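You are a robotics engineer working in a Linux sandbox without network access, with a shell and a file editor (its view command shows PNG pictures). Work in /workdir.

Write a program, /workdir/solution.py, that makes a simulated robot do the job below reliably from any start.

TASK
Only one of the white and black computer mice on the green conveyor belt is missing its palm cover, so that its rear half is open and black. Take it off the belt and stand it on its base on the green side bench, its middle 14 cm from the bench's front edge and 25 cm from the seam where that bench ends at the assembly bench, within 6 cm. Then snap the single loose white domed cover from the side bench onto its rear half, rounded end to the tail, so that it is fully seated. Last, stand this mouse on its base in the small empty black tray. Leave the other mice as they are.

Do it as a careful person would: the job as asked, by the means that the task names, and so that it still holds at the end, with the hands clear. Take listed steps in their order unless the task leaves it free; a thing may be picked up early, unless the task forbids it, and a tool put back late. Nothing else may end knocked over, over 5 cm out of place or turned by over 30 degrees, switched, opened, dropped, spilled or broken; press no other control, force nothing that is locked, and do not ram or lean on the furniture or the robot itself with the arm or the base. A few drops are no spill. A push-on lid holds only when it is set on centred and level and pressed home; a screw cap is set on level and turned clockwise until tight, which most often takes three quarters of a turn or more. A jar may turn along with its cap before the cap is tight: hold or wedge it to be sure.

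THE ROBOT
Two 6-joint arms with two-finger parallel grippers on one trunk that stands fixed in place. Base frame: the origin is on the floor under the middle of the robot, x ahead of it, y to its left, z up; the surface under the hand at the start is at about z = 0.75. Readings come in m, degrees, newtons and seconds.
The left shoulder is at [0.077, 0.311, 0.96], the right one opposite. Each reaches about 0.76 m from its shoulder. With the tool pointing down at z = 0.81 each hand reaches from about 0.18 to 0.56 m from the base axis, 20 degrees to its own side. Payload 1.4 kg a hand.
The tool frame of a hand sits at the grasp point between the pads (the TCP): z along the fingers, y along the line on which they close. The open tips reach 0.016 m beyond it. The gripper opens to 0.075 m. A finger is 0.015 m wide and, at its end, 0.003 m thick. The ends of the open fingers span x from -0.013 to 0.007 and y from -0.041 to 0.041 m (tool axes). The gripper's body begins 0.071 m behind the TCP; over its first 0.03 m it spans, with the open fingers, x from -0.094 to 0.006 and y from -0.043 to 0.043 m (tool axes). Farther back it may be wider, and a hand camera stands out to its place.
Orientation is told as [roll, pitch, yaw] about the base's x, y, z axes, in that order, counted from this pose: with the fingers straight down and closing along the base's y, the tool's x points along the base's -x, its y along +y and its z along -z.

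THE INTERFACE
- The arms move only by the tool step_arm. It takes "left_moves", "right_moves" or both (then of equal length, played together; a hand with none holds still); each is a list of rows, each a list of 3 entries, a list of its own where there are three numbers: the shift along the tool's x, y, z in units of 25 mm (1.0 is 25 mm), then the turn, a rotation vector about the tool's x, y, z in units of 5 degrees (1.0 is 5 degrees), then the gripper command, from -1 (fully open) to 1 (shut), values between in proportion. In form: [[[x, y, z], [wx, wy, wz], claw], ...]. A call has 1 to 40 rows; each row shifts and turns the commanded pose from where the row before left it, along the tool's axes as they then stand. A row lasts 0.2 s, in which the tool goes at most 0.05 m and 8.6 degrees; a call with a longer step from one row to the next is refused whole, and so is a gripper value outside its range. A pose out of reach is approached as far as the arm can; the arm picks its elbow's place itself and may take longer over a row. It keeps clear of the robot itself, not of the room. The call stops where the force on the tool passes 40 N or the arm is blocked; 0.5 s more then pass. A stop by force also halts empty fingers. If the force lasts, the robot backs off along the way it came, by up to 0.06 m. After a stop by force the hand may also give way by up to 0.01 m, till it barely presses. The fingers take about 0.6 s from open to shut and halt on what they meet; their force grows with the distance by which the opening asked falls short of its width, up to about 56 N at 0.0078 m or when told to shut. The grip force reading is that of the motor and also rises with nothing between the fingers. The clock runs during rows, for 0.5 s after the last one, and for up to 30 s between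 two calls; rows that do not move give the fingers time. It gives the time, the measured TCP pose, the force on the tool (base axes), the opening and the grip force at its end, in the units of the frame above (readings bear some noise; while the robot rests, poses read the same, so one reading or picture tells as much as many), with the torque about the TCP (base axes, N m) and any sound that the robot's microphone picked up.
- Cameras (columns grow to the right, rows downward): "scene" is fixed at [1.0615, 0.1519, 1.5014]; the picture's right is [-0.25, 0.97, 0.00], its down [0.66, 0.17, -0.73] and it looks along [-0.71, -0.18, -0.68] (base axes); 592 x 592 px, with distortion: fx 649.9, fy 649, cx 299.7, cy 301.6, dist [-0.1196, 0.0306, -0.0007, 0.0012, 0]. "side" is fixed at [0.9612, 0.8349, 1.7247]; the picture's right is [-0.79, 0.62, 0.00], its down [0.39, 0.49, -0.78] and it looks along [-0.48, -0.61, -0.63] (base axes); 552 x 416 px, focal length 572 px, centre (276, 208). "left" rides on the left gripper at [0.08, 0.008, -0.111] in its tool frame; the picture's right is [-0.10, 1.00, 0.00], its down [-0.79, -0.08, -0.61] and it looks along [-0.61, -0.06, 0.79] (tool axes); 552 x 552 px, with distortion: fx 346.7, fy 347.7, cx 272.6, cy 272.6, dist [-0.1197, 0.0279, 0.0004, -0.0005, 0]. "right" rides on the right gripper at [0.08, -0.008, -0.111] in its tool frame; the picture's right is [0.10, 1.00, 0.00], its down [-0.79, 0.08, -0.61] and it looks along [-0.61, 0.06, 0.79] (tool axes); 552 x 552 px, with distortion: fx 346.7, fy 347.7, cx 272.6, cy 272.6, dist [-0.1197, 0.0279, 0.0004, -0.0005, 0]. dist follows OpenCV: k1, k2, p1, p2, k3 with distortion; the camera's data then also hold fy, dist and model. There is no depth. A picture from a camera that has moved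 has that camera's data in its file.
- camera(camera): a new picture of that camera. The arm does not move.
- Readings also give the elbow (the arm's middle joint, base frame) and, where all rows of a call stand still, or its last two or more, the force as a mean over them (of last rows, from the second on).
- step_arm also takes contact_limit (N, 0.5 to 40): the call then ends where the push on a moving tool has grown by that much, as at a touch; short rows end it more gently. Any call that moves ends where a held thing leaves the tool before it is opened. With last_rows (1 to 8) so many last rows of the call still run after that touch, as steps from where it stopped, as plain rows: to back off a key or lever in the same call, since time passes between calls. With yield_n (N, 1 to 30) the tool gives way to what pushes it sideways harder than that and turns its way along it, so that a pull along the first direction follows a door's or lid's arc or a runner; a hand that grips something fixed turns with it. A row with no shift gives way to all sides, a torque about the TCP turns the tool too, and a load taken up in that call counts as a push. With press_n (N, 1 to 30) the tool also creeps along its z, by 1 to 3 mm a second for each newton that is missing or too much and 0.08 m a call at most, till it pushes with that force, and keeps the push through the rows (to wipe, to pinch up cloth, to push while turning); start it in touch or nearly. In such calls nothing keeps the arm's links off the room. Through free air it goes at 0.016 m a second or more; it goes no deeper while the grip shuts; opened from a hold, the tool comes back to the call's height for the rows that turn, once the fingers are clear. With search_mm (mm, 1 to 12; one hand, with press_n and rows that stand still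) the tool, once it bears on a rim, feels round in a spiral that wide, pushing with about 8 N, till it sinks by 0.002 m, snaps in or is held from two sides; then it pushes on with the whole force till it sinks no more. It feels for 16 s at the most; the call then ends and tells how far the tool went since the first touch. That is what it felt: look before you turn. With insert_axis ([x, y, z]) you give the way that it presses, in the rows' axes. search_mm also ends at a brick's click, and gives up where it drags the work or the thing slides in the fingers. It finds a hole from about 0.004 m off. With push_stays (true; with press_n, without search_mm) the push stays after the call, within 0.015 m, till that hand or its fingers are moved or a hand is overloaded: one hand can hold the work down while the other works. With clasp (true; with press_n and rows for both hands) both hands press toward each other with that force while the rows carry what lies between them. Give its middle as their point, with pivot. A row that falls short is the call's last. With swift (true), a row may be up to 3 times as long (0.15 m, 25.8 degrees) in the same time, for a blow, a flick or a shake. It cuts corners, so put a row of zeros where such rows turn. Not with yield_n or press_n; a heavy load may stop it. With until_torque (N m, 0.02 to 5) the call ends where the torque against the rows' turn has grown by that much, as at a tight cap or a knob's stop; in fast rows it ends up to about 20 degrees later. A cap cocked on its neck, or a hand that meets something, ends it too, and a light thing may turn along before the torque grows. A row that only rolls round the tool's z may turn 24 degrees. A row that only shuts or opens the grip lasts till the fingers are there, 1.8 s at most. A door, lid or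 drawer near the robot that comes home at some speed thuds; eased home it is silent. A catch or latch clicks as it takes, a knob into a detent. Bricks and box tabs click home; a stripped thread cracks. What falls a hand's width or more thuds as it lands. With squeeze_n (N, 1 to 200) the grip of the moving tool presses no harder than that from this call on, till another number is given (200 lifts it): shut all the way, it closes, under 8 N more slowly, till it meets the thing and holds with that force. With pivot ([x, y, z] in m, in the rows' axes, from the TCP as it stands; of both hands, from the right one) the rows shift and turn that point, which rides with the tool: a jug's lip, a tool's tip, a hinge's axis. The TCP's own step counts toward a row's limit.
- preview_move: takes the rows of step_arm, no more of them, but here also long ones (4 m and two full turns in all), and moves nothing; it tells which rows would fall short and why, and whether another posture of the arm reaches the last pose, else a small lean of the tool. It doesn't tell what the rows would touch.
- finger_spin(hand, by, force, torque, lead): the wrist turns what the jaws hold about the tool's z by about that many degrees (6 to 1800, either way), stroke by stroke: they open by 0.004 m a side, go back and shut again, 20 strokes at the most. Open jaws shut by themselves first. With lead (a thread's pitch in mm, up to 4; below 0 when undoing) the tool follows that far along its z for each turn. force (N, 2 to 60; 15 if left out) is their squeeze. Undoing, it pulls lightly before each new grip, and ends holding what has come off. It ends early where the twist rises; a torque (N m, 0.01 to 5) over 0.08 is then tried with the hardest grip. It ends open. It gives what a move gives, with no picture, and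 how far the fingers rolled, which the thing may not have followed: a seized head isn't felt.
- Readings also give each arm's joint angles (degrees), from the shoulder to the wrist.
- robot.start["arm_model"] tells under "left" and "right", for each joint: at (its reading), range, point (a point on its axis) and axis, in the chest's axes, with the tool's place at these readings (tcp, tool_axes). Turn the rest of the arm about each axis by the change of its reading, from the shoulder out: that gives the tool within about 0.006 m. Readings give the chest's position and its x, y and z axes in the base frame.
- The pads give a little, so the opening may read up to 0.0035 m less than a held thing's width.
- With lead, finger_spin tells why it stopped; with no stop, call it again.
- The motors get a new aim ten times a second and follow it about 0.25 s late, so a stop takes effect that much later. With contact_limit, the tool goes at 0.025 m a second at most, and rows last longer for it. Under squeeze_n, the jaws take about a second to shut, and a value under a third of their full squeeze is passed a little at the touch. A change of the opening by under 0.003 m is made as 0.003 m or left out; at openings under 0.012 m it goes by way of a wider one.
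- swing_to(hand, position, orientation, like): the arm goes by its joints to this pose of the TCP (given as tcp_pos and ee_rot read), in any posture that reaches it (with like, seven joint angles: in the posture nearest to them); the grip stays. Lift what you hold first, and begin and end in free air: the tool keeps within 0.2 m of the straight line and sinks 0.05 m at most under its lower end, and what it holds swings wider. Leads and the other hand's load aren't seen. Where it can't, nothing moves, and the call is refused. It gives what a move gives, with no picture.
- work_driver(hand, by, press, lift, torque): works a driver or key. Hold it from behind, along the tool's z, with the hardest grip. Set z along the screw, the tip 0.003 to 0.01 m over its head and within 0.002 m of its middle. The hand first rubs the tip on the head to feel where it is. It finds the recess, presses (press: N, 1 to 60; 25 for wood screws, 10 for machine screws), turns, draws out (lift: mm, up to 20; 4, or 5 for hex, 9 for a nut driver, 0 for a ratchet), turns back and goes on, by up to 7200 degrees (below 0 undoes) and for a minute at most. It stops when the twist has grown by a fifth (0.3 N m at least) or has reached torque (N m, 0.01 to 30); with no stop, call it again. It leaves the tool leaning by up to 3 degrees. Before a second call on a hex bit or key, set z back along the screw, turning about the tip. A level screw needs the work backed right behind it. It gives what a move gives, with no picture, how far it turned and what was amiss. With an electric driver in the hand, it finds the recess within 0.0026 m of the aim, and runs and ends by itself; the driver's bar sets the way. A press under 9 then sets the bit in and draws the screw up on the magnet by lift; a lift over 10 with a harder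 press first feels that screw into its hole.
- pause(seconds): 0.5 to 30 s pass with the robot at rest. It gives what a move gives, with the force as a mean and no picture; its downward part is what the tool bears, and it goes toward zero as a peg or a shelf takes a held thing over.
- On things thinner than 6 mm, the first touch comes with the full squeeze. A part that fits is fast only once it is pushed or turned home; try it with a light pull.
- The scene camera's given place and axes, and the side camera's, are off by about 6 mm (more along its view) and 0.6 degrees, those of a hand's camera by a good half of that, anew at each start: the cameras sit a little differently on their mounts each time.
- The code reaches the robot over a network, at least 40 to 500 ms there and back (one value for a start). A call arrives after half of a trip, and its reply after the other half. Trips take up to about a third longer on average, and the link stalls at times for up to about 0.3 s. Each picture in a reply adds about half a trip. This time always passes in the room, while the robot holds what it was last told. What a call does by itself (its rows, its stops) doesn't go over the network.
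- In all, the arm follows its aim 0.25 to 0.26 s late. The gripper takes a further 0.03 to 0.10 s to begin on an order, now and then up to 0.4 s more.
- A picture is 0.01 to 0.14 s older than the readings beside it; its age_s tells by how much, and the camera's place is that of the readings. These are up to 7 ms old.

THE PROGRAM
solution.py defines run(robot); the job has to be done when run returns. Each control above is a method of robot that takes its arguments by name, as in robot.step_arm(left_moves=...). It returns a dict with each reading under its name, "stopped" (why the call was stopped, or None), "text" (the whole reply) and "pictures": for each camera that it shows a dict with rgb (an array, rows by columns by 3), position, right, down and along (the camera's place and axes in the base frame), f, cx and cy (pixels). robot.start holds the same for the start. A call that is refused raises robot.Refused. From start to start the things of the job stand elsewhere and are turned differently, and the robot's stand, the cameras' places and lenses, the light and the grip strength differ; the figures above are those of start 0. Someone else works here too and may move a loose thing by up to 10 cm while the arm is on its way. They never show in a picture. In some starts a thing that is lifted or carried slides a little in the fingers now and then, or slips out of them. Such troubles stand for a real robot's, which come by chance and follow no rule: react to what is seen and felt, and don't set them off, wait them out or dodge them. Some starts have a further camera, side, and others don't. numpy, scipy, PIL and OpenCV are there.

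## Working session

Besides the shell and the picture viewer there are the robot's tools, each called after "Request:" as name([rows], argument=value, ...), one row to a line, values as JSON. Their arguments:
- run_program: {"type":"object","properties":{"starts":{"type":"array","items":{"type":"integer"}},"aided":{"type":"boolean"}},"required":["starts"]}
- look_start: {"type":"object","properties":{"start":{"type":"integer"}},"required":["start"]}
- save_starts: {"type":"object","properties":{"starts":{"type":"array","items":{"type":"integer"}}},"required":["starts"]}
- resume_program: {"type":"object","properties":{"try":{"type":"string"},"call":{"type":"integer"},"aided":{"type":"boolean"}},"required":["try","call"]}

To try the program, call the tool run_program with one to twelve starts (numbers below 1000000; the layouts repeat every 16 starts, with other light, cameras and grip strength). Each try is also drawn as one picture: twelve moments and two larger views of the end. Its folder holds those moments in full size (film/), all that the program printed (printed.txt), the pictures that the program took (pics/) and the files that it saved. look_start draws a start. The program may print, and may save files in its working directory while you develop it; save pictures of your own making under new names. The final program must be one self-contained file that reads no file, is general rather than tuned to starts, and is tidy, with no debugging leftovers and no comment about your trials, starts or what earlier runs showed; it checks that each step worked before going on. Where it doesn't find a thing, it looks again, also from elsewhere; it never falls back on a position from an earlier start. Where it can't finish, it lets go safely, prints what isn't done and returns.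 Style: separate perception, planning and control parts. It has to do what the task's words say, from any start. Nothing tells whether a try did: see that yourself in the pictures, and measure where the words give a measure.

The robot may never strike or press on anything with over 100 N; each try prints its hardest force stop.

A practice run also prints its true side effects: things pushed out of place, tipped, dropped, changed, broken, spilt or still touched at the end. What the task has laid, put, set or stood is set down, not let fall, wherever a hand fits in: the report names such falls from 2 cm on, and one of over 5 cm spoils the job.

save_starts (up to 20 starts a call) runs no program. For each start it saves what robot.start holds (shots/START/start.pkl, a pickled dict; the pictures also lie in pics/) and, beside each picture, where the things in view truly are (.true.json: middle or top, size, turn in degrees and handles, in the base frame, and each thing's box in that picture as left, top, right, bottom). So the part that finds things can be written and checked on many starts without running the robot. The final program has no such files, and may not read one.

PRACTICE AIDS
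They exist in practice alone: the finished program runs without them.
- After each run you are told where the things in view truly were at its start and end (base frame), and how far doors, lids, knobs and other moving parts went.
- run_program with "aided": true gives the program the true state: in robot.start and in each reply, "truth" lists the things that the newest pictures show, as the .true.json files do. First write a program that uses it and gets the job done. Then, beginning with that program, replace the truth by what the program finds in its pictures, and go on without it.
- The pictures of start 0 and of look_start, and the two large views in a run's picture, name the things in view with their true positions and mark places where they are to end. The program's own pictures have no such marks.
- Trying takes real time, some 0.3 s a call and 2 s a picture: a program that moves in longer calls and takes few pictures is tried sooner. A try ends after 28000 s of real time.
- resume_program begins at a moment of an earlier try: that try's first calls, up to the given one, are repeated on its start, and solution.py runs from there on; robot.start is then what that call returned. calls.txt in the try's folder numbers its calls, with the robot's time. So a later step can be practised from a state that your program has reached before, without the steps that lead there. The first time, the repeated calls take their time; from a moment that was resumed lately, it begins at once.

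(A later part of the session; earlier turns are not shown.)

```bash
cd /workdir/dev; cat src/10_geom.py src/20_shapes.py src/30_view.py
```

```text
from contextlib import suppress

import cv2
import numpy as np
from scipy import fft
from scipy.interpolate import PchipInterpolator
from scipy.spatial import ConvexHull
from scipy.spatial.transform import Rotation

MM = 0.001
UP = np.array([0.0, 0.0, 1.0])
TABLE_HEIGHT = 0.75


# ======================================================================================
# Geometry: poses are 4 x 4 matrices, lengths are metres, angles are degrees
# ======================================================================================

def pose(position=(0, 0, 0), rotation=None):
    T = np.eye(4)
    T[:3, 3] = position
    if rotation is not None:
        T[:3, :3] = rotation
    return T


def turn(axes, angles):
    return Rotation.from_euler(axes, angles, degrees=True).as_matrix()


def rotvec(R):
    return Rotation.from_matrix(R[:3, :3]).as_rotvec(degrees=True)


def from_rotvec(v):
    return Rotation.from_rotvec(v, degrees=True).as_matrix()


def inv(T):
    return pose(-T[:3, :3].T @ T[:3, 3], T[:3, :3].T)


def apply(T, points):
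    return np.asarray(points) @ T[:3, :3].T + T[:3, 3]


def placed(poses, points):
    """The points, as carried along by each of a stack of poses."""
    return points @ np.swapaxes(poses[..., :3, :3], -1, -2) + poses[..., None, :3, 3]


def shifted(T, by):
    return pose(T[:3, 3] + by, T[:3, :3])


def unit(v):
    v = np.asarray(v, float)
    return v / np.maximum(np.linalg.norm(v, axis=-1, keepdims=True), 1e-12)


def wrap(angle):
    return (angle + 180.0) % 360.0 - 180.0


def yaw_of(T):
    return np.degrees(np.arctan2(T[1, 0], T[0, 0]))


def lean_of(T):
    return np.degrees(np.arccos(np.clip(T[2, 2], -1, 1)))


def flat_pose(x, y, z, yaw):
    return pose((x, y, z), turn("z", yaw))


def level(T):
    """The pose of a thing that stands on the table at the place and with the turn of T."""
    return flat_pose(T[0, 3], T[1, 3], TABLE_HEIGHT, yaw_of(T))


def propped(T):
    """Whether a thing leans more than the arm's errors can explain."""
    return lean_of(T) > 15


def leaned(T, leans):
    return [T @ pose(rotation=turn("xyz", lean)) for lean in leans]


def gap_between(A, B):
    """Distance and angle between two poses."""
    return np.linalg.norm(A[:3, 3] - B[:3, 3]), np.linalg.norm(rotvec(inv(A) @ B))


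def close(A, B, distance, angle):
    apart, turned = gap_between(A, B)
    return apart < distance and turned < angle


# ======================================================================================
# Shapes: each thing is a few convex parts. Tables are in millimetres. A thing's frame
# lies on the ground under its middle, with z up and y towards the mouse's tail.
# ======================================================================================

class Part:
    """A convex body.

    colour: the picture channel in which it stands out, or None if it only hides other parts;
    tone: how it looks from afar; behind: the parts that can hide its outline;
    open_end: the slice of its points that is a cut, not a face; rimmed: that cut is a visible edge.
    """

    def __init__(self, points, colour=None, tone=None, behind=(), open_end=None, rimmed=False):
        grid = np.asarray(points, float) * MM
        self.points = grid.reshape(-1, 3)
        self.coarse = self.points[::5] if len(self.points) > 200 else self.points
        self.colour, self.tone, self.behind = colour, tone, behind
        self.faces = ConvexHull(self.coarse).equations if tone else None
        self.open = np.zeros(len(self.points), bool)
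        self.ring = self.inner = None
        if open_end is not None:
            index = np.arange(len(self.points)).reshape(grid.shape[:2])
            self.open[index[open_end]] = True
            if rimmed:
                self.ring, self.inner = index[open_end], index[1 if open_end == 0 else -2]

    def hides(self, points, eye):
        """Which points this body hides from the eye."""
        depth = points @ self.faces[:, :3].T + self.faces[:, 3]
        slope = (eye - points) @ self.faces[:, :3].T
        crossing = -depth / np.where(slope == 0, 1e-12, slope)
        return np.where(slope < 0, crossing, 0.02).max(1) < np.where(slope > 0, crossing, 1).min(1)


def loft(sections, rings=24, around=33):
    """A dome through sections of: y, half width, lower edge, top, squareness."""
    table = np.array(sections, float)
    k = np.arange(len(table))
    y, w, low, top, n = PchipInterpolator(k, table)(np.linspace(0, k[-1], rings)).T[:, :, None]
    angle = np.linspace(0, np.pi, around)
    c, s = np.cos(angle), np.sin(angle)
    r = (abs(c) ** n + abs(s) ** n) ** (-1 / n)
    return np.stack([w * r * c, y + 0 * c, low + (top - low) * r * s], -1)


def mirrored(points):
    points = np.array(points, float)
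    return np.stack([points, points * [-1, 1, 1]], 1)


def rounded_rectangle(half_x, half_y, radius, z):
    angle = np.radians(np.arange(0, 91, 30))
    corner = np.c_[half_x - radius + radius * np.cos(angle), half_y - radius + radius * np.sin(angle), z + 0 * angle]
    return np.concatenate([corner * [sx, sy, 1] for sx in (1, -1) for sy in (1, -1)])


BASE_FRONT = [[12.1, -61.3, 13.6], [20.1, -59.8, 13.6], [26.4, -54.6, 12.4], [30.6, -30.0, 15.4], [14.0, -60.7, 0.1],
              [19.4, -58.2, 0.8], [25.5, -52.5, 1.4], [27.5, -37.1, 1.7], [32.6, -10.2, 16.0], [30.3, 11.2, 2.0]]
BASE_REAR = [[32.6, 21.8, 14.2], [32.2, 34.2, 11.7], [28.0, 46.2, 10.5], [20.9, 55.2, 9.3], [13.2, 60.9, 8.6],
             [5.0, 63.5, 8.2], [32.6, 20.5, 4.0], [32.0, 32.9, 2.9], [26.9, 44.5, 2.6], [20.5, 54.3, 2.3],
             [12.2, 61.3, 1.9], [3.5, 64.5, 2.0]]
OVER_BASE = ("shell", "strip", "arch", "hump", "cover")
MOUSE_BODY = {
    "base": Part(mirrored(BASE_FRONT + BASE_REAR), "dark", "dark", OVER_BASE),
    "shell": Part(loft([
        [-62.2, 10.6, 18.1, 19.1, 2.3], [-58.7, 20.5, 15.5, 20.2, 3.2], [-56.2, 23.5, 15.6, 21.2, 3.6],
        [-50.3, 28.2, 17.3, 23.1, 3.2], [-24.5, 30.7, 22.4, 31.0, 3.0], [4.0, 31.0, 25.8, 37.4, 3.4]]),
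        "white", "white", ("strip", "wheel"), -1, True),
    "slot": Part(mirrored([[4.6, -52.5, 22.2], [4.9, -42.0, 24.8]]), "slot", None, ("wheel",), -1),
    "speed": Part(mirrored([[0.6, -18.3, 33.3], [4.2, -14.3, 34.0], [4.1, -1.9, 36.9], [0.6, 1.3, 37.9]]),
                  "yellow", None, ("wheel",)),
    "strip": Part([[28, -56, 16], [26.4, -50, 22], [31, -47, 13], [32.5, -45, 21.5], [33.4, -19, 18.6],
                   [30, -33.5, 26], [33.5, 3.6, 22], [31, 4, 28]]),
    "wheel": Part(mirrored([[3, -46.5, 25], [3, -41.6, 31.7], [3, -34.7, 34.3], [3, -28.6, 33.4], [3, -24.6, 30.5]])),
    "arch": Part(loft([[4.2, 32.3, 16.2, 38.3, 3.2], [11.3, 32.3, 16.5, 38.4, 3.0]], 2, 21), "dark", "dark",
                 ("base", "shell", "strip", "wheel", "hump", "cover")),
}
HUMP = Part(mirrored([[24, 14, 16], [12, 13, 33], [12, 30, 30], [12, 44, 23], [22, 40, 13], [13, 50, 12], [9, 55, 15]]),
            None, "dark")
DOME = loft([[15.0, 32.8, 15.6, 39.9, 2.5], [21.9, 32.6, 14.6, 39.8, 2.5], [32.5, 32.2, 13.1, 38.2, 2.6],
             [47.0, 27.5, 11.3, 31.9, 2.6], [56.7, 19.6, 9.8, 24.3, 2.5], [61.5, 12.6, 9.0, 18.2, 2.7],
             [64.0, 5.3, 8.6, 13.2, 2.6]])
SEAT = pose(np.array([0, 38.0, 12.3]) * MM, turn("x", -8.4))    # the seated cover in the mouse's frame

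MOUSE_FRONT = dict(MOUSE_BODY, base=Part(mirrored(BASE_FRONT), "dark", "dark", OVER_BASE, slice(-2, None)),
                   arch=Part(MOUSE_BODY["arch"].points / MM, None, "dark"))
OPEN_MOUSE = dict(MOUSE_BODY, hump=HUMP)
WHOLE_MOUSE = dict(MOUSE_BODY, cover=Part(DOME, "white", "white", ("shell", "arch"), 0, True))
COVER = {"cover": Part(apply(inv(SEAT), DOME * MM) / MM, "white", "white", (), 0, True)}
TRAY = {"tray": Part(np.r_[rounded_rectangle(69, 78.8, 7.5, 17), rounded_rectangle(64.7, 74.7, 4, 0)], "dark", "plain")}
TRAY_FLOOR = 4 * MM

SHAPES = {"open mouse": OPEN_MOUSE, "mouse": WHOLE_MOUSE, "mouse front": MOUSE_FRONT, "cover": COVER, "tray": TRAY}
LOOKALIKE = {"open mouse": WHOLE_MOUSE, "mouse": OPEN_MOUSE}
# The room that a thing takes: half width, half length, corner radius, wall thickness, and its height along y
MOUSE_BLOCK = (33, 63, 24, 99, ((-63, -30, 0, 40, 63), (25, 36, 40, 40, 30)))
BLOCKS = {"open mouse": MOUSE_BLOCK, "mouse": MOUSE_BLOCK,
          "cover": (33, 26, 12, 99, ((0,), (31,))), "tray": (70, 80, 7, 7, ((0,), (20,)))}

FINGER_TIP = [[[6, 0, 16], [6, 2.7, 16], [-4.8, 0, 16], [-4.8, 2.7, 16]],
              [[6.4, 0, -12], [6.4, 7.4, -12], [-28, 0, -12], [-28, 3, -12]]]
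FINGER_ROOT = [[6.5, 0, -20], [6.5, 11, -20], [-35, 0, -20], [7, 0, -68], [7, 30, -68], [7, 21, -42],
               [-80, 0, -68], [-80, 20, -68]]
PALM = [[x, y, z] for x in (-94, 7) for y in (-60, 60) for z in (-66, -80)]


class Thing:
    """A loose thing of some kind, its pose T as last seen, and the carries that have failed to pick it up."""

    def __init__(self, kind, T=None):
        self.kind, self.T, self.failed = kind, T, []


def fingers(points, gap):
    """Both fingers' points in the tool frame (mm) at this opening."""
    one = np.array(points, float) + [0, gap / MM / 2, 0]
    return one, one * [1, -1, 1]


# ======================================================================================
# Perception: pictures, and the fit of a shape's edges to them
# ======================================================================================

BLOOM = {"white": 0.34, "yellow": 0.43, "dark": 0.14, "slot": -0.19}     # pixels by which a part looks too large


class View:
    """One picture with its lens; `T` is the camera's pose as reported."""

    def __init__(self, picture):
        self.rgb = np.asarray(picture["rgb"], np.float32)
        axes = np.array([picture["right"], picture["down"], picture["along"]], float).T
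        self.T = pose(picture["position"], Rotation.from_matrix(axes).as_matrix())
        self.focal = np.array([picture["f"], picture.get("fy") or picture["f"]], float)
        self.centre = np.array([picture["cx"], picture["cy"]], float)
        dist = picture.get("dist")
        self.dist = np.zeros(5) if dist is None else np.array(dist, float)
        self.size = np.array(self.rgb.shape[1::-1])
        self.hidden = np.zeros(self.rgb.shape[:2], np.uint8)
        r, g, b = cv2.split(cv2.GaussianBlur(self.rgb, (0, 0), 0.6))
        self.channels = {
            "white": np.minimum(r, b),
            "yellow": np.minimum(r, g) - b,
            "dark": -20 * np.sqrt(np.maximum(g - 0.8 * r, 0) + 4),
            "slot": -np.minimum(r, b),
        }

    def pixels(self, Q):
        """Pixels of points given in the camera's frame."""
        n = Q[..., :2] / np.maximum(Q[..., 2:], 0.01)
        x, y = n[..., 0], n[..., 1]
        r2 = np.minimum(x * x + y * y, 2.0)
        k1, k2, p1, p2, k3 = self.dist
        s = 1 + r2 * (k1 + r2 * (k2 + r2 * k3))
        d = np.stack([x * s + 2 * p1 * x * y + p2 * (r2 + 2 * x * x),
                      y * s + p1 * (r2 + 2 * y * y) + 2 * p2 * x * y], -1)
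        return d * self.focal + self.centre

    def rays(self, uv):
        """Directions, in the camera's frame, of the given pixels."""
        K = np.array([[self.focal[0], 0, self.centre[0]], [0, self.focal[1], self.centre[1]], [0, 0, 1]])
        n = cv2.undistortPoints(np.asarray(uv, float).reshape(-1, 1, 2), K, self.dist)[:, 0]
        return np.c_[n, np.ones(len(n))]

    def shows(self, uv, hidden=None):
        """Which pixels lie in the picture and are not hidden."""
        hidden = self.hidden if hidden is None else hidden
        ij = np.clip(np.round(uv), 0, self.size - 1).astype(int)
        return ((uv > 2) & (uv < self.size - 3)).all(-1) & (hidden[ij[..., 1], ij[..., 0]] == 0)

    def silhouette(self, Q, margin, mask=None):
        """Mask of the convex body with the points Q (camera's frame), grown by a margin in pixels."""
        mask = np.zeros_like(self.hidden) if mask is None else mask
        hull = cv2.convexHull(np.round(np.clip(self.pixels(Q), -3000, 3000)).astype(np.int32))
        cv2.fillConvexPoly(mask, hull, 1)
        if margin:
            cv2.polylines(mask, [hull], True, 1, 2 * int(margin))
        return mask


def sample(image, uv):
    uv = np.asarray(uv, np.float32)
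    return cv2.remap(image, uv[..., 0], uv[..., 1], cv2.INTER_LINEAR, borderMode=cv2.BORDER_REPLICATE)


def outline(view, part, T, spacing):
    """Points on a part's visible edges, each as two indices and a blend, with outward normals."""
    Q = apply(T, part.points)
    uv = view.pixels(Q)
    a = cv2.convexHull(uv.astype(np.float32), returnPoints=False)[:, 0]
    b = np.roll(a, -1)
    normal = unit((uv[b] - uv[a]) @ [[0, -1], [1, 0]])
    normal *= np.sign(np.sum(normal * (uv[a] - uv.mean(0)), 1))[:, None]
    keep = ~(part.open[a] & part.open[b])
    a, b, normal = a[keep], b[keep], normal[keep]
    if part.ring is not None:
        i, j, inner = part.ring[:-1], part.ring[1:], part.inner[:-1]
        surface = unit(np.cross(Q[j] - Q[i], Q[inner] - Q[i]))
        surface *= np.sign(np.sum(surface * (Q[i] - Q.mean(0)), 1))[:, None]
        facing = np.sum(surface * unit(Q[i]), 1) < -0.12
        across = unit((uv[j] - uv[i]) @ [[0, -1], [1, 0]])
        across *= np.sign(np.sum(across * (uv[i] - uv[inner]), 1))[:, None]
        a, b, normal = np.r_[a, i[facing]], np.r_[b, j[facing]], np.r_[normal, across[facing]]
    length = np.minimum(np.linalg.norm(uv[b] - uv[a], axis=1), 600)
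    ends = np.cumsum(length)
    along = np.arange(spacing / 2, ends[-1] if len(ends) else 0, spacing)
    k = np.searchsorted(ends, along)
    return a[k], b[k], 1 - (ends[k] - along) / length[k], normal[k]


def find_edges(view, shape, T, reach, spacing=3.0):
    """Searches the picture across each edge of a shape whose pose in the camera's frame is T.

    Returns one record for each part: where its edge points are, and where they were found.
    The reach counts in grains: a grain is a pixel, or half a millimetre where that is more.
    """
    steps = np.arange(-reach - 1.5, reach + 1.51, 0.5)
    records = []
    for name, part in shape.items():
        if part.colour is None:
            continue
        a, b, t, normal = outline(view, part, T, spacing)
        points = part.points[a] + t[:, None] * (part.points[b] - part.points[a])
        uv = view.pixels(apply(T, points))
        hidden = view.hidden.copy()
        for other in part.behind:
            if other in shape:
                view.silhouette(apply(T, shape[other].points), 2, hidden)
        keep = view.shows(uv, hidden)
        for other in ("shell", "arch", "hump", "cover"):
            if other in shape and other != name and not (other == "shell" and name in ("slot", "speed")):
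                keep &= ~shape[other].hides(points, inv(T)[:3, 3])
        if not keep.any():
            continue
        a, b, t, normal, points, uv = (v[keep] for v in (a, b, t, normal, points, uv))
        grain = np.clip(0.5 * MM * view.focal[0] / apply(T, points)[:, 2], 1, 3)
        across = normal * grain[:, None]
        line = uv[:, None] + steps[None, :, None] * across[:, None]
        side = normal[:, None, ::-1] * [1.0, -1.0]
        profile = sum(sample(view.channels[part.colour], line + s * side) for s in (-1, 0, 1)) / 3
        fall = profile[:, :-4] - profile[:, 4:]
        if part.colour == "white":      # in the hand's shade it may be darker than what lies behind it
            fall = np.where(profile[:, :-4] > 60, abs(fall), fall)
        offsets = steps[2:-2]
        peak = (fall[:, 1:-1] >= fall[:, :-2]) & (fall[:, 1:-1] > fall[:, 2:])
        merit = np.sqrt(np.maximum(fall[:, 1:-1], 0)) * peak * np.exp(-0.5 * (offsets[1:-1] / reach) ** 2)
        k = merit.argmax(1) + 1
        rows = np.arange(len(k))
        before, top, after = fall[rows, k - 1], fall[rows, k], fall[rows, k + 1]
        offset = offsets[k] + 0.25 * (before - after) / np.minimum(before - 2 * top + after, -1e-6)
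        strength = np.clip((top - 6) / 24, 0, 1) * (merit.max(1) > 0)
        offset = np.where(strength > 0, offset, 0)
        records.append(dict(name=name, a=a, b=b, t=t, points=points, normal=normal / grain[:, None],
                            found=uv + offset[:, None] * across - BLOOM[part.colour] * normal, strength=strength))
    return records
```

```bash
cd /workdir/dev; cat src/31_fit.py src/32_locate.py src/33_bench.py src/40_kin.py; cat tail.py fault.py sm.sh
```

```text
class Fit:
    """A thing's pose T in the camera's frame, and how well the picture bears it out."""

    def __init__(self, T, support, count):
        self.T, self.support, self.count = T, support, count

    def good(self, support=0.7):
        return self.count >= 25 and self.support >= support


def nudge(d):
    return pose(d[3:] * MM, from_rotvec(d[:3]))


def fit_shape(view, shape, T0, doubt, reaches=(9, 7, 5, 4, 3, 2, 2), spacing=3.0):
    """Moves a shape from T0 until its edges lie on the picture's.

    doubt: how far T0 may be off, about (degrees) and along (mm) the thing's axes.
    """
    d, prior = np.zeros(6), 1 / np.array(doubt, float) ** 2
    miss = strength = np.zeros(0)
    for reach in reaches:
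        records = find_edges(view, shape, T0 @ nudge(d), reach, spacing)
        if not records:
            return Fit(T0, 0.0, 0)
        points, normal, found, strength = (np.concatenate([r[key] for r in records])
                                           for key in ("points", "normal", "found", "strength"))

        def misses(step):
            return np.sum((view.pixels(apply(T0 @ nudge(step), points)) - found) * normal, 1)

        miss = misses(d)
        J = np.stack([(misses(d + 0.01 * e) - miss) / 0.01 for e in np.eye(6)], 1)
        for width in (reach / 2, reach / 3, reach / 4):
            w = strength / (1 + (miss / max(width, 0.5)) ** 2)
            step = -np.linalg.solve(J.T @ (J * w[:, None]) + np.diag(prior), J.T @ (w * miss) + prior * d)
            d, miss = d + step, miss + J @ step
    return Fit(T0 @ nudge(d), float(np.mean((strength > 0.1) & (abs(miss) < 1.0))), len(miss))


# ======================================================================================
# Perception: searching a picture for a thing that rests on the table
# ======================================================================================

def ramp(value, low, high):
    return np.clip((value - low) / (high - low), 0, 1)


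def greenness(r, g):
    return ramp((g - r) / (g + r + 15), 0.08, 0.19)


TONES = {"white": 0, "dark": 1, "green": 2, "plain": 3}


def tone_map(view, scale):
    """How far each pixel of the shrunk picture is of each tone; 0.4 where it is hidden."""
    size = tuple(np.round(view.size * scale).astype(int))
    r, g, b = cv2.split(cv2.GaussianBlur(view.rgb, (0, 0), 0.8))
    green = greenness(r, g)
    bright = ramp(r, 85, 135)
    tones = np.dstack([(1 - green) * bright, (1 - green) * (1 - bright), green, 1 - green])
    tones[view.hidden > 0] = 0.4
    return cv2.resize(tones, size, interpolation=cv2.INTER_AREA)


def scale_for(view, distance):
    """How much to shrink the picture, so that a pixel covers 2.6 mm at this distance."""
    return min(1.0, distance / view.focal[0] / (2.6 * MM))


def regions_of(view, shape, T, scale):
    """The (tone, mask) regions that a shape at T and the green around it fill, and the pixel of their corner."""
    parts = [(name, apply(T, p.coarse), p.tone) for name, p in shape.items() if p.tone]
    parts.sort(key=lambda part: (part[0] != "base", -np.linalg.norm(part[1].mean(0))))
    hulls = [(view.pixels(Q) + 0.5) * scale - 0.5 for _, Q, _ in parts]
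    every = np.concatenate(hulls)
    corner = np.floor(every.min(0)).astype(int) - 5
    width, height = np.ceil(every.max(0)).astype(int) + 6 - corner
    if max(width, height) > 250:
        return [], corner
    label = np.zeros((height, width), np.uint8)
    for k, hull in enumerate(hulls):
        cv2.fillConvexPoly(label, cv2.convexHull(np.round((hull - corner) * 8).astype(np.int32)), k + 1, 8, 3)
    regions = [("green", (cv2.dilate(label, np.ones((7, 7))) > 0) & (label == 0)),
               ("dark", np.isin(label, [k + 1 for k, part in enumerate(parts) if part[2] == "dark"]))]
    regions += [(part[2], label == k + 1) for k, part in enumerate(parts) if part[2] != "dark"]
    return [(TONES[tone], mask) for tone, mask in regions if mask.any()], corner


def resemblance(view, shape, T):
    """From 0 to 1, how well the tones in sight match a shape whose pose in the camera's frame is T."""
    scale = scale_for(view, np.linalg.norm(T[:3, 3]))
    tones = tone_map(view, scale)
    regions, corner = regions_of(view, shape, T, scale)
    scores = []
    for tone, mask in regions:
        uv = np.argwhere(mask)[:, ::-1] + corner
        uv = uv[view.shows((uv + 0.5) / scale - 0.5)]
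        if len(uv) > 5:
            scores.append(tones[uv[:, 1], uv[:, 0], tone].mean())
    return float(np.mean(scores)) if len(scores) > 1 else 0.0


def correlate(window, regions):
    """The mean match of the regions at each shift within a window of the tone map."""
    weights = np.zeros((*regions[0][1].shape, len(TONES)), np.float32)
    for tone, mask in regions:
        weights[mask, tone] = 1 / (mask.sum() * len(regions))
    used = sorted({tone for tone, _ in regions})
    size = [fft.next_fast_len(n, True) for n in window.shape[:2]]
    spectrum = fft.rfft2(window[..., used], size, (0, 1)) * fft.rfft2(weights[..., used], size, (0, 1)).conj()
    rows, columns, _ = np.subtract(window.shape, weights.shape) + 1
    return fft.irfft2(spectrum.sum(2), size)[:rows, :columns]


def search(view, shape, guess, radius, yaws):
    """Rough poses, on the plane of the guess and within a radius of it, that resemble the shape; best first."""
    to_camera = inv(view.T) @ guess
    camera = inv(to_camera)
    distance = np.linalg.norm(camera[:3, 3])
    scale, pad = scale_for(view, distance), 260
    tones = cv2.copyMakeBorder(tone_map(view, scale), pad, pad, pad, pad, cv2.BORDER_CONSTANT, value=(0.4,) * 4)
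    needed = TONES["white" if any(p.tone == "white" for p in shape.values()) else "plain"]
    cell = float(np.clip(0.15 * distance, 0.05, 0.12))
    steps = cell * np.arange(-np.round(radius / cell), np.round(radius / cell) + 1)
    hits = []
    for spot in ((x, y, 0) for x in steps for y in steps if np.hypot(x, y) < radius + cell):
        Q = apply(to_camera, spot)
        uv = view.pixels(Q)
        if Q[2] < 0.06 or (uv < -20).any() or (uv > view.size + 20).any():
            continue
        per_metre = view.focal[0] * scale / Q[2]
        slide, near = min(int(0.7 * cell * per_metre) + 1, 60), min(int((0.7 * cell + 0.04) * per_metre), 200)
        u, v = np.round(uv * scale).astype(int) + pad
        if (tones[v - near:v + near, u - near:u + near, needed] > 0.6).sum() < 15:
            continue
        for yaw in yaws:
            regions, corner = regions_of(view, shape, to_camera @ flat_pose(*spot, yaw), scale)
            if not regions:
                continue
            (u, v), (rows, columns) = corner + pad - slide, np.add(regions[0][1].shape, 2 * slide)
            window = tones[max(v, 0):v + rows, max(u, 0):u + columns]
            if window.shape[:2] != (rows, columns):
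                continue
            _, score, _, at = cv2.minMaxLoc(correlate(window, regions))
            ray = camera[:3, :3] @ view.rays(uv + (np.array(at) - slide) / scale)[0]
            if score > 0.52 and ray[2] < -0.05:
                place = camera[:3, 3] - ray * camera[2, 3] / ray[2]
                if np.linalg.norm(place) < radius:
                    hits.append((score, guess @ flat_pose(*place, yaw)))
    best = []
    for _, T in sorted(hits, key=lambda hit: -hit[0]):
        if all(np.linalg.norm(T[:3, 3] - other[:3, 3]) > 0.035 for other in best):
            best.append(T)
    return best


UPRIGHT = [(0, 0, 0)]
LEANING = [(pitch, roll, 0) for pitch in (-12, 0, 12) for roll in (-32, -16, 0, 16, 32)]


def find_all(view, kind, guess, radius, spread=180, leans=UPRIGHT):
    """The poses (base frame) of the things of a kind within a radius and a turn of the guess; clearest first.

    In a wide search a mouse must clearly be of this kind; at its known place it must not clearly be of the other.
    """
    shape, to_camera = SHAPES[kind], inv(view.T)
    spread = min(spread, 90) if kind == "tray" else spread
    far = view.T[2, 3] > TABLE_HEIGHT + 0.55
    settings = ((0.2, 0.2, 15, 10, 10, 1.2), (5, 4, 3, 2, 2), 1.5) if far else ((4, 4, 8, 10, 10, 8),)
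    support, margin = (0.75, 0.06) if radius > 0.05 else (0.62, -0.06)
    found = []
    for T in search(view, shape, guess, radius, np.arange(-spread, spread + 1, 15))[:8]:
        fits = [fit_shape(view, shape, start, *settings) for start in leaned(to_camera @ T, leans)]
        fit = max(fits, key=lambda fit: fit.support)
        own = resemblance(view, shape, fit.T) if fit.good(support) else 0.0
        if own > 0.6 and (kind not in LOOKALIKE or resemblance(view, LOOKALIKE[kind], fit.T) < own - margin):
            found.append((own + fit.support, view.T @ fit.T))
    best = []
    for _, T in sorted(found, key=lambda entry: -entry[0]):
        if all(gap_between(T, other)[0] > 0.04 for other in best):
            best.append(T)
    return best


def track(view, kind, guess, held=False):
    """The pose (base frame) of a thing that is within some millimetres of the guess, or None.

    A held thing is taken to lie in the fingers as before, unless the picture clearly says otherwise.
    """
    shape, T = SHAPES[kind], inv(view.T) @ guess
    near = fit_shape(view, shape, T, (2, 2, 3, 4, 4, 4), (6, 4, 3, 2, 2))
    wide = fit_shape(view, shape, T, (3, 3, 6, 8, 8, 8), (20, 15, 11, 8, 6, 4, 3, 2, 2))
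    fit = wide if wide.support > near.support + 0.03 else near
    if held:
        still = fit_shape(view, shape, T, (0.15, 0.15, 0.5, 0.2, 0.2, 0.2), (3, 2, 2))
        if still.good(max(0.35, fit.support - 0.15)):
            return view.T @ still.T
    return view.T @ fit.T if fit.good(0.55) else None


def find_cover_by(view, mouse):
    """The pose (base frame) of a cover that lies on or leans against the rear of a mouse, or None."""
    to_camera = inv(view.T)
    view.silhouette(apply(to_camera @ mouse, MOUSE_BODY["shell"].points), 3, view.hidden)
    places = search(view, COVER, mouse @ pose((0, 0.04, 0.006)), 0.09, np.arange(-180, 180, 20))[:3]
    leans = [(pitch, roll, 0) for pitch in (0, -18) for roll in (-14, 0, 14)] + [(-8, 0, 20), (-8, 0, -20)]
    guesses = [guess for T in places for guess in leaned(T, leans)]
    guesses += [mouse @ SEAT @ flat_pose(0, y * MM, -0.3 * y * MM, yaw) for y in (0, 12, 24) for yaw in (-15, 0, 15)]
    fits = [fit_shape(view, COVER, to_camera @ T, (12, 12, 15, 10, 10, 8)) for T in guesses]
    fits = [fit for fit in fits if fit.good(0.85)]
    return view.T @ max(fits, key=lambda fit: fit.support + resemblance(view, COVER, fit.T)).T if fits else None


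def mask_out(view, kind, T):
    """Marks what a thing at T (base frame) covers in the picture as hidden."""
    for part in SHAPES[kind].values():
        view.silhouette(apply(inv(view.T) @ T, part.points), 3, view.hidden)


# ======================================================================================
# Perception: the side bench's front edge and its seam
# ======================================================================================

def plan_view(view, frame, xs, ys):
    """Brightness and greenness of the table on a grid in a frame that lies on it, and where that is in sight."""
    Q = apply(inv(view.T) @ frame, np.stack(np.broadcast_arrays(xs[:, None], ys[None, :], 0.0), -1))
    uv = view.pixels(Q)
    r, g, b = cv2.split(sample(view.rgb, uv))
    return g, greenness(r, g), view.shows(uv) & (Q[..., 2] > 0.05)


def find_front_edge(view):
    """A frame on the edge where the green top begins, x pointing across the bench; None if it is not in sight."""
    xs, ys = np.arange(0.05, 0.45, 2 * MM), np.arange(-0.35, 0.35, 5 * MM)
    best = (0.2 / (5 * MM), None)
    for yaw in np.arange(-15, 15.1, 0.5):
        frame = flat_pose(0, 0, TABLE_HEIGHT, yaw)
        _, green, seen = plan_view(view, frame, xs, ys)
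        rise = ((green[6:] - green[:-6]) * (seen[6:] & seen[:-6])).sum(1)
        rise = np.convolve(rise, [0.2] * 5, "same")
        if rise.max() > best[0]:
            best = (rise.max(), frame @ pose((xs[3 + rise.argmax()], 0, 0)))
    return best[1]


def find_seam(view, edge):
    """A point of the thin dark line that crosses the green top from its front edge, or None."""
    xs, ys = np.arange(-0.11, 0.11, 2 * MM), np.arange(-0.4, 0.2, 0.5 * MM)
    lines = []
    for yaw in np.arange(-7, 7.1, 0.35):
        frame = edge @ flat_pose(0.14, 0, 0, yaw)
        bright, green, seen = plan_view(view, frame, xs, ys)
        bright = np.log(cv2.blur(bright, (3, 5)) + 5)
        plain = cv2.erode((seen & (cv2.blur(green, (11, 3)) > 0.6)).astype(np.uint8), np.ones((1, 25)))[:, 8:-8]
        dip = np.minimum(bright[:, :-16], bright[:, 16:]) - bright[:, 8:-8]
        depth = (np.clip(dip, -0.1, 0.1) * plain).sum(0) / np.maximum(plain.sum(0), 0.6 * len(xs))
        lines += [(depth[k], apply(frame, (0, ys[8 + k], 0))) for k in np.argsort(depth)[-30:]]
    depth, point = max(lines, key=lambda line: line[0])
    rival = max([d for d, p in lines if np.linalg.norm(p - point) > 0.02], default=0.0)
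    return point if depth > max(0.03, 3 * rival) else None


def find_bench(views):
    """The side bench's frame: at the corner of its front edge and its seam, x across it and y along it; or None."""
    edges = [edge for edge in map(find_front_edge, views) if edge is not None]
    if not edges:
        return None
    edge = flat_pose(*np.median([e[:3, 3] for e in edges], 0), np.median([yaw_of(e) for e in edges]))
    seams = [apply(inv(edge), point)[1] for point in (find_seam(view, edge) for view in views) if point is not None]
    return edge @ pose((0, np.median(seams), 0)) if seams else None


# ======================================================================================
# Planning: the arms' kinematics. Joints: swing, shoulder, elbow, wrist pitch, roll, spin
# ======================================================================================

SIDES = ("left", "right")
ARM_FOOT = {"left": np.array([0.06, 0.3]), "right": np.array([0.06, -0.3])}
SHOULDER_OUT, SHOULDER_HEIGHT = 0.02, 0.96
UPPER_ARM, FOREARM, WRIST_LINK = 0.264, 0.2522, 0.074
ELBOW_STRAIGHT = 13.76
LONGEST_STRETCH, STEADY_STRETCH = 0.5149, 0.5115    # from shoulder to wrist; a straighter arm can't be steered finely
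WRIST_TO_TCP = np.array([0.044, 0.0, 0.1663])
DOWN = np.diag([-1.0, 1.0, -1.0])
JOINT_LOW = np.array([-140, -88, 22, -88, -88, -118])
JOINT_HIGH = np.array([140, 118, 160, 88, 88, 118])
STAND_FRONT, STAND_TOP = 0.155, 0.824       # the robot keeps its hands out of this block
HAND_CORNERS = np.array([[0, 45, 12, 15], [0, -45, 12, 15], [0, 58, -40, 17], [0, -58, -40, 17],
                         [-75, 50, -68, 19], [-75, -50, -68, 19], [80, 0, -111, 34]]) * MM     # centre and radius


def solve_arm(side, T):
    """The joint angles for a tool pose or a stack of them, and the stretch that it takes.

    If that is too long, the angles are those of an arm that points the right way and falls short.
    """
    wrist = T[..., :3, 3] - T[..., :3, :3] @ WRIST_TO_TCP
    dx, dy = wrist[..., 0] - ARM_FOOT[side][0], wrist[..., 1] - ARM_FOOT[side][1]
    swing = np.arctan2(dy, dx)
    c, s, R = np.cos(swing)[..., None], np.sin(swing)[..., None], T[..., :3, :3] @ DOWN
    ahead, across = c * R[..., 0, :] + s * R[..., 1, :], c * R[..., 1, :] - s * R[..., 0, :]
    pitch = np.arctan2(ahead[..., 2], R[..., 2, 2])
    roll, spin = -np.arcsin(np.clip(across[..., 2], -1, 1)), np.arctan2(across[..., 0], across[..., 1])
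    out = np.hypot(dx, dy) + WRIST_LINK * np.sin(pitch) - SHOULDER_OUT
    up = wrist[..., 2] + WRIST_LINK * np.cos(pitch) - SHOULDER_HEIGHT
    stretch = np.hypot(out, up)
    span = np.clip(stretch, 0.05, STEADY_STRETCH)
    bend = np.arccos((span ** 2 - UPPER_ARM ** 2 - FOREARM ** 2) / (2 * UPPER_ARM * FOREARM))
    upper = np.arctan2(out, up) - np.arctan2(FOREARM * np.sin(bend), UPPER_ARM + FOREARM * np.cos(bend))
    elbow = bend + np.radians(ELBOW_STRAIGHT)
    return np.degrees(np.stack([swing, upper, elbow, pitch + np.pi - upper - elbow, roll, spin], -1)), stretch


def joints_for(side, T):
    return solve_arm(side, T)[0]


def tool_at(side, q):
    swing, upper, elbow, flex, roll, spin = q
    pitch = upper + elbow + flex - 180
    angles = np.radians([upper, upper + elbow - ELBOW_STRAIGHT, pitch])
    links = np.array([UPPER_ARM, FOREARM, -WRIST_LINK])
    wrist = turn("z", swing) @ [SHOULDER_OUT + links @ np.sin(angles), 0, SHOULDER_HEIGHT + links @ np.cos(angles)]
    R = turn("z", swing) @ turn("YXZ", [pitch, roll, spin]) @ DOWN
    return pose(wrist + [*ARM_FOOT[side], 0] + R @ WRIST_TO_TCP, R)


def joint_room(side, T):
    """What is left at a pose to the nearest limit, below 0 beyond it: degrees of a joint, or millimetres
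    of the arm's stretch or of the hand's way to the robot's stand."""
    q, stretch = solve_arm(side, T)
    corners = placed(T, HAND_CORNERS[:, :3])
    off_stand = np.maximum(corners[..., 0] - STAND_FRONT, corners[..., 2] - STAND_TOP) - HAND_CORNERS[:, 3]
    return np.min([np.minimum(q - JOINT_LOW, JOINT_HIGH - q).min(-1),
                   (LONGEST_STRETCH - stretch) / MM, off_stand.min(-1) / MM], 0)


def straight_path(side, A, B, shares):
    """Poses from A to B on a straight line, turning about the vertical the way that the wrist allows."""
    x, y, z, w = Rotation.from_matrix(B[:3, :3] @ A[:3, :3].T).as_quat()
    change = joints_for(side, B) - joints_for(side, A)
    by_joints = change[0] + change[5]
    twist = by_joints + wrap(2 * np.degrees(np.arctan2(z, w)) - by_joints)
    rest = rotvec(A[:3, :3].T @ turn("z", -twist) @ B[:3, :3])
    return [pose(A[:3, 3] + s * (B[:3, 3] - A[:3, 3]), turn("z", s * twist) @ A[:3, :3] @ from_rotvec(s * rest))
            for s in shares]


# ---------------- development only ----------------
import pickle, os, time, traceback
np.set_printoptions(precision=1, suppress=True, linewidth=200)
LOG = []
SPY = None
class Spy:
    def __init__(self, robot):
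        self._r = robot; self.start = robot.start; self.Refused = robot.Refused; self.n = 0; self.truth = {}; self.t = 0
    def __getattr__(self, name):
        f = getattr(self._r, name)
        def g(**kw):
            r = f(**kw); self.n += 1; self.t = r.get('t', self.t)
            for t in r.get('truth') or []: self.truth[t['name']] = t
            e = {k: v for k, v in r.items() if k not in ('pictures', 'truth')}
            extra = [l[:220] for l in r.get('text', '').split('\n') if l and not l.startswith(('left_', 'right_', 'chest', 't:', 'left joints', 'right joints', 'stops so far'))]
            if extra and name != 'camera': print('   !', self.n, name, extra)
            LOG.append(dict(kind='call', n=self.n, name=name, kw=kw, reply=e, truth=r.get('truth')))
            return r
        return g
def _logview(v, side):
    v.n = SPY.n
    LOG.append(dict(kind='view', n=v.n, side=side, rgb=cv2.imencode('.png', v.rgb.astype(np.uint8))[1], T=v.T, focal=v.focal, centre=v.centre, dist=v.dist, hidden=np.packbits(v.hidden)))
_look = Arm.look
def look(self):
    v = _look(self); _logview(v, self.side); LOG[-1].update(gap=self.gap, mount=self.mount, tool=self.T)
    return v
Arm.look = look
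_fit = fit_shape
def fit_shape(view, shape, T0, *a, **k):
    f = _fit(view, shape, T0, *a, **k)
    name = [n for n, s in globals().items() if s is shape and n.isupper()]
    if name:
        if not hasattr(view, 'n'): _logview(view, 'fixed')
        LOG.append(dict(kind='fit', n=view.n, shape=name[0], T0=T0, T=f.T, support=f.support, count=f.count))
    return f
def six(T): return np.r_[T[:3, 3] / MM, rotvec(T)].round(1)
def where(T): return '(%d %d %d h%d l%d)' % (*(T[:3, 3] / MM), wrap(yaw_of(T) + 90), lean_of(T))
_track = track
def track(view, kind, guess, *a, **k):
    i0 = len(LOG); T = _track(view, kind, guess, *a, **k); fs = [e for e in LOG[i0:] if e['kind'] == 'fit']
    LOG.append(dict(kind='track', n=view.n, what=kind, guess=guess, T=T, hidden=np.packbits(view.hidden)))
    print('      .', view.n, kind, ['%.2f/%d' % (e['support'], e['count']) for e in fs], None if T is None else six(inv(guess) @ T))
    return T
_find_all = find_all
def find_all(view, kind, guess, radius, *a, **k):
    t0 = time.process_time(); F = _find_all(view, kind, guess, radius, *a, **k)
    LOG.append(dict(kind='find', n=SPY.n, what=kind, guess=guess, radius=radius, found=F, hidden=np.packbits(view.hidden)))
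    print('    ?', SPY.n, kind, radius, [where(T) for T in F], '%.1fs' % (time.process_time() - t0))
    return F
_plan = plan_carry
def plan_carry(thing, *a, **k):
    p = _plan(thing, *a, **k)
    if p:
        G = SEAT @ p.grasp if thing.kind == 'cover' else p.grasp
        print('  plan', SPY.n, thing.kind, where(thing.T), p.side, 'y%d h%d t%d' % (apply(G, [0, 0, .016])[1] / MM, heading_of(G), np.degrees(np.arccos(min(1, -G[2, 2]))).round()), '->', where(p.end), 'z%d' % (p.height / MM), 'RELAY' * int(p.relay), 'room %d' % joint_room(p.side, thing.T @ p.grasp))
    else: print('  plan', SPY.n, thing.kind, where(thing.T), None)
    return p
def _wrap(name):
    f = getattr(Job, name)
    def g(self, *a, **k):
        print('#', SPY.n, 't=%d' % SPY.t, name)
        try: return f(self, *a, **k)
        except Trouble as e:
            if name != 'recover': print('   TROUBLE', SPY.n, e, [x.name for x in traceback.extract_tb(e.__traceback__)[1:]])
            raise
    setattr(Job, name, g)
for _n in ('examine', 'rehearse', 'survey', 'stand_on_bench', 'bring_cover', 'lay_cover', 'seat_cover', 'press', 'stand_in_tray', 'recover'): _wrap(_n)
_ce = Job.cover_error
def cover_error(self, *a):
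    e = _ce(self, *a); print('error', SPY.n, six(e), centred(e)); return e
Job.cover_error = cover_error
_fcb = find_cover_by
def find_cover_by(view, mouse):
    T = _fcb(view, mouse); print('cover by', SPY.n, None if T is None else six(inv(mouse @ SEAT) @ T)); return T
_si = stands_in
def stands_in(a, b):
    r = _si(a, b); print('in tray', six(inv(a) @ b), r); return r
_lower = Arm.lower
def lower(self, expected):
    z = self.T[2, 3]; n = SPY.n
    try: _lower(self, expected)
    finally: print('lowered', SPY.n, 'expected %.0f went %.0f' % (expected / MM, (z - self.T[2, 3]) / MM), 'F', [e['reply'][self.side + '_wrist_force'][2] for e in LOG if e['kind'] == 'call' and e['n'] > n][-5:])
Arm.lower = lower
_run = run
def run(robot):
    global SPY
    import contextlib
    SPY = Spy(robot)
    with open('out.txt', 'w', buffering=1) as f, contextlib.redirect_stdout(f):
        try: _run(SPY)
        except Exception: traceback.print_exc(file=f)
        print('end', SPY.n, 't=%d' % SPY.t)
    pickle.dump(LOG, open('log.pkl', 'wb'))
    print(''.join(l for l in open('out.txt') if l.startswith(('Looking', 'Done', 'Not done', 'Traceback', 'end')))[:400])

# ---- fault injection (development only)
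import re as _re
_m = _re.search(r'start(\d+)', os.getcwd()); START = int(_m[1]) if _m else None
FAULT = None
def _pick_fault(robot):
    return FAULTS.get(START)
_move = Arm.move
def move(self, target, *a, **k):
    global FAULT
    if FAULT and FAULT[0] == 'lay' and any(x.name == 'lay_cover' for x in traceback.extract_stack()):
        _move(self, target, *a, **k)
        if (self.T @ self.held)[2, 3] - JOB.mouse.T[2, 3] - SEAT[2, 3] > (FAULT[1] + 4) * MM: return
        FAULT = None; print('FAULT dropped in lay', six(inv(JOB.mouse.T @ SEAT) @ self.T @ self.held))
        self.claw = -1.0; self.send([self.aim] * 3); self.claw = 1.0; self.gap = 0.0; raise Trouble('injected drop')
    if FAULT and FAULT[0] == 'drop' and self.load is not None and self.load.kind == FAULT[1] and gap_between(self.T, target)[0] > (0.06 if FAULT[2] > 0 else 0.015):
        f = FAULT[2] or 1; FAULT = None
        aims, _ = self.aims_for(target, a[0] if a else .1); k = max(1, min(int(f * len(aims)), len(aims) - 1))
        if f > 1: k = int(np.argmin([abs(np.linalg.norm((x @ self.held - JOB.tray.T)[:2, 3]) / MM - f) for x in aims])) + 1
        rows, last = [], self.aim
        for i, aim in enumerate(aims[:k + 2][:40]):
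            step, last = inv(last) @ aim, aim
            rows.append([(step[:3, 3] / 0.025).tolist(), (rotvec(step) / 5).tolist(), 1.0 if i < k else -1.0])
        self.read(self.robot.step_arm(**{self.side + '_moves': rows})); self.aim = self.T
        print('FAULT dropped', self.load.kind, where(self.T @ self.held))
        self.claw = -1.0; self.send([self.aim] * 2); self.claw = 1.0; self.gap = 0.0; raise Trouble('injected drop')
    return _move(self, target, *a, **k)
Arm.move = move
_holds = Arm.holds
def _shift(T, d): return pose(T[:3, 3] + [d[0] * MM, d[1] * MM, 0], turn('z', d[2]) @ T[:3, :3])
def _after(name):
    f = getattr(Job, name)
    def g(self, *a, **k):
        global FAULT
        r = f(self, *a, **k)
        if FAULT and FAULT[0] == 'move' and FAULT[1] == name:
            t = getattr(self, FAULT[2])
            if name == 'survey' or t in a:
                if FAULT[4]: FAULT = (*FAULT[:4], FAULT[4] - 1)
                else: t.T = _shift(t.T, FAULT[3]); print('FAULT moved', t.kind, where(t.T)); FAULT = None
        return r
    setattr(Job, name, g)
for _n in ('survey', 'inspect', 'rehearse'): _after(_n)
_init = Job.__init__
def __init__(self, robot):
    global JOB; JOB = self; _init(self, robot)
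Job.__init__ = __init__
_run0 = _run
def _run(robot):
    global FAULT
    FAULT = _pick_fault(robot); print('FAULT', os.getcwd(), FAULT)
    _run0(robot)
#!/bin/bash
# summary of the runs with this prefix
for d in /workdir/runs/$1*; do echo "== $(basename $d)"; grep -E "${2:-TROUBLE|Traceback|Error|^error|^lowered|^in tray|   !|Done|Not done|^end|plan .*(RELAY|None)}" $d/out.txt | cut -c1-${3:-170}; done
```

```bash
cd /workdir/dev; grep -vE "^\s+\." ../runs/029_start2/out.txt | sed -n '/FAULT dropped/,$p' | cut -c1-200 | head -90
```

```text
FAULT dropped mouse (278 -256 786 h-99 l3)
   TROUBLE 128 injected drop ['stand_in_tray', 'fetch', 'move']
Looking again, because injected drop
# 128 t=269 recover
# 131 t=276 survey
    ? 134 mouse 0.52 ['(574 38 750 h-15 l0)', '(588 354 750 h0 l0)'] 7.0s
    ? 134 tray 0.52 ['(255 -300 750 h76 l0)'] 3.5s
    ? 134 mouse 0.52 ['(574 38 750 h-15 l0)', '(588 354 750 h0 l0)'] 8.0s
    ? 134 open mouse 0.52 [] 6.0s
    ? 135 mouse 0.52 ['(595 359 750 h-1 l0)', '(582 44 750 h-15 l0)'] 4.5s
    ? 135 open mouse 0.52 [] 3.6s
    ? 138 mouse 0.52 ['(528 17 744 h-14 l7)', '(540 305 737 h8 l10)', '(229 -272 762 h-95 l7)'] 9.0s
# 138 t=325 stand_in_tray
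  plan 138 mouse (540 305 737 h8 l10) left y-45 h89 t16 -> (371 -49 750 h14 l0) z22 RELAY room 47
    ? 142 mouse 0.045 [] 0.1s
    ? 142 mouse 0.14 ['(597 354 755 h3 l1)'] 1.6s
    ? 142 mouse 0.14 ['(597 355 755 h3 l1)'] 4.7s
    ? 145 mouse 0.045 [] 0.1s
    ? 145 mouse 0.14 ['(599 356 758 h3 l1)'] 2.2s
    ? 145 mouse 0.14 ['(600 357 757 h3 l2)'] 5.5s
    ? 148 mouse 0.045 [] 0.1s
    ? 148 mouse 0.14 ['(599 361 755 h3 l1)'] 3.4s
    ? 148 mouse 0.14 ['(599 360 755 h4 l1)'] 6.7s
   TROUBLE 148 the mouse is not where it was ['stand_in_tray', 'fetch', 'g', 'inspect', 'spot']
Looking again, because the mouse is not where it was
# 148 t=375 recover
# 148 t=375 survey
    ? 150 mouse 0.52 ['(574 38 750 h-15 l0)', '(588 354 750 h0 l0)'] 7.5s
    ? 150 tray 0.52 ['(256 -299 750 h76 l0)'] 3.3s
    ? 150 mouse 0.52 ['(574 38 750 h-15 l0)', '(588 354 750 h0 l0)'] 6.3s
    ? 150 open mouse 0.52 [] 6.1s
    ? 151 mouse 0.52 ['(595 359 750 h-1 l0)', '(583 44 750 h-15 l0)'] 5.3s
    ? 151 open mouse 0.52 [] 4.4s
    ? 154 mouse 0.52 ['(528 18 744 h-14 l7)', '(229 -272 761 h-95 l7)', '(540 306 737 h8 l10)'] 8.5s
# 154 t=431 stand_in_tray
   ! 155 step_arm ["right hand out of reach, approached as far as the arm can: row 14 (row 14: the arm would meet the robot's body; short by 0.007 m and 1.0 degrees)"]
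   TROUBLE 155 the right arm was stopped ['stand_in_tray', 'g', 'inspect', 'spot', 'look_at', 'travel', 'move', 'move']
Looking again, because the right arm was stopped
# 155 t=443 recover
# 155 t=443 survey
   ! 156 step_arm ["right hand out of reach, approached as far as the arm can: row 2 (row 2: the arm would meet the robot's body; short by 0.013 m and 1.0 degrees)"]
   TROUBLE 156 the right arm was stopped ['survey', 'overviews', 'overview', 'use', 'park', 'move', 'move']
Looking again, because the right arm was stopped
# 156 t=444 recover
# 156 t=444 survey
    ? 158 mouse 0.52 ['(588 354 750 h0 l0)', '(574 38 750 h-15 l0)'] 7.9s
    ? 158 tray 0.52 ['(255 -300 750 h76 l0)'] 3.4s
    ? 158 mouse 0.52 ['(588 354 750 h0 l0)', '(574 38 750 h-15 l0)'] 7.7s
    ? 158 open mouse 0.52 [] 7.2s
    ? 159 mouse 0.52 ['(595 359 750 h-1 l0)', '(582 44 750 h-15 l0)'] 5.4s
    ? 159 open mouse 0.52 [] 5.1s
    ? 162 mouse 0.52 ['(528 18 745 h-14 l7)', '(540 306 737 h8 l10)', '(230 -272 761 h-95 l7)'] 7.3s
# 162 t=494 stand_in_tray
  plan 162 mouse (540 306 737 h8 l10) left y-45 h89 t16 -> (371 -49 750 h14 l0) z22 RELAY room 47
    ? 166 mouse 0.045 [] 0.1s
    ? 166 mouse 0.14 ['(597 356 755 h3 l1)'] 1.9s
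    ? 166 mouse 0.14 ['(597 356 755 h3 l1)'] 4.5s
    ? 169 mouse 0.045 [] 0.1s
    ? 169 mouse 0.14 ['(599 355 758 h3 l1)'] 3.0s
    ? 169 mouse 0.14 ['(599 355 758 h3 l1)'] 5.3s
    ? 172 mouse 0.045 [] 0.1s
    ? 172 mouse 0.14 ['(600 359 756 h3 l1)'] 2.1s
    ? 172 mouse 0.14 ['(600 359 756 h3 l1)'] 4.6s
   TROUBLE 172 the mouse is not where it was ['stand_in_tray', 'fetch', 'g', 'inspect', 'spot']
Looking again, because the mouse is not where it was
# 172 t=543 recover
# 172 t=543 survey
    ? 174 mouse 0.52 ['(574 38 750 h-15 l0)', '(588 354 750 h0 l0)'] 4.4s
    ? 174 tray 0.52 ['(255 -300 750 h76 l0)'] 2.0s
    ? 174 mouse 0.52 ['(574 38 750 h-15 l0)', '(588 354 750 h0 l0)'] 4.6s
    ? 174 open mouse 0.52 [] 5.1s
    ? 175 mouse 0.52 ['(582 44 750 h-15 l0)', '(595 359 750 h-1 l0)'] 4.6s
    ? 175 open mouse 0.52 [] 4.2s
    ? 178 mouse 0.52 ['(528 18 744 h-14 l7)', '(539 306 738 h8 l10)', '(230 -272 761 h-95 l7)'] 7.5s
# 178 t=588 stand_in_tray
  plan 178 mouse (539 306 738 h8 l10) left y-45 h89 t16 -> (371 -49 750 h14 l0) z22 RELAY room 47
    ? 182 mouse 0.045 [] 0.1s
    ? 182 mouse 0.14 ['(597 355 755 h3 l1)'] 2.2s
    ? 182 mouse 0.14 ['(597 355 755 h3 l1)'] 5.2s
    ? 185 mouse 0.045 [] 0.1s
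    ? 185 mouse 0.14 ['(599 357 758 h3 l1)'] 2.3s
    ? 185 mouse 0.14 ['(599 358 757 h3 l2)'] 5.8s
    ? 188 mouse 0.045 [] 0.1s
    ? 188 mouse 0.14 ['(599 361 756 h4 l1)'] 3.1s
    ? 188 mouse 0.14 ['(599 361 756 h3 l1)'] 5.8s
   TROUBLE 188 the mouse is not where it was ['stand_in_tray', 'fetch', 'g', 'inspect', 'spot']
Looking again, because the mouse is not where it was
# 188 t=637 recover
# 188 t=637 survey
    ? 190 mouse 0.52 ['(588 354 750 h0 l0)', '(574 38 750 h-15 l0)'] 7.3s
```

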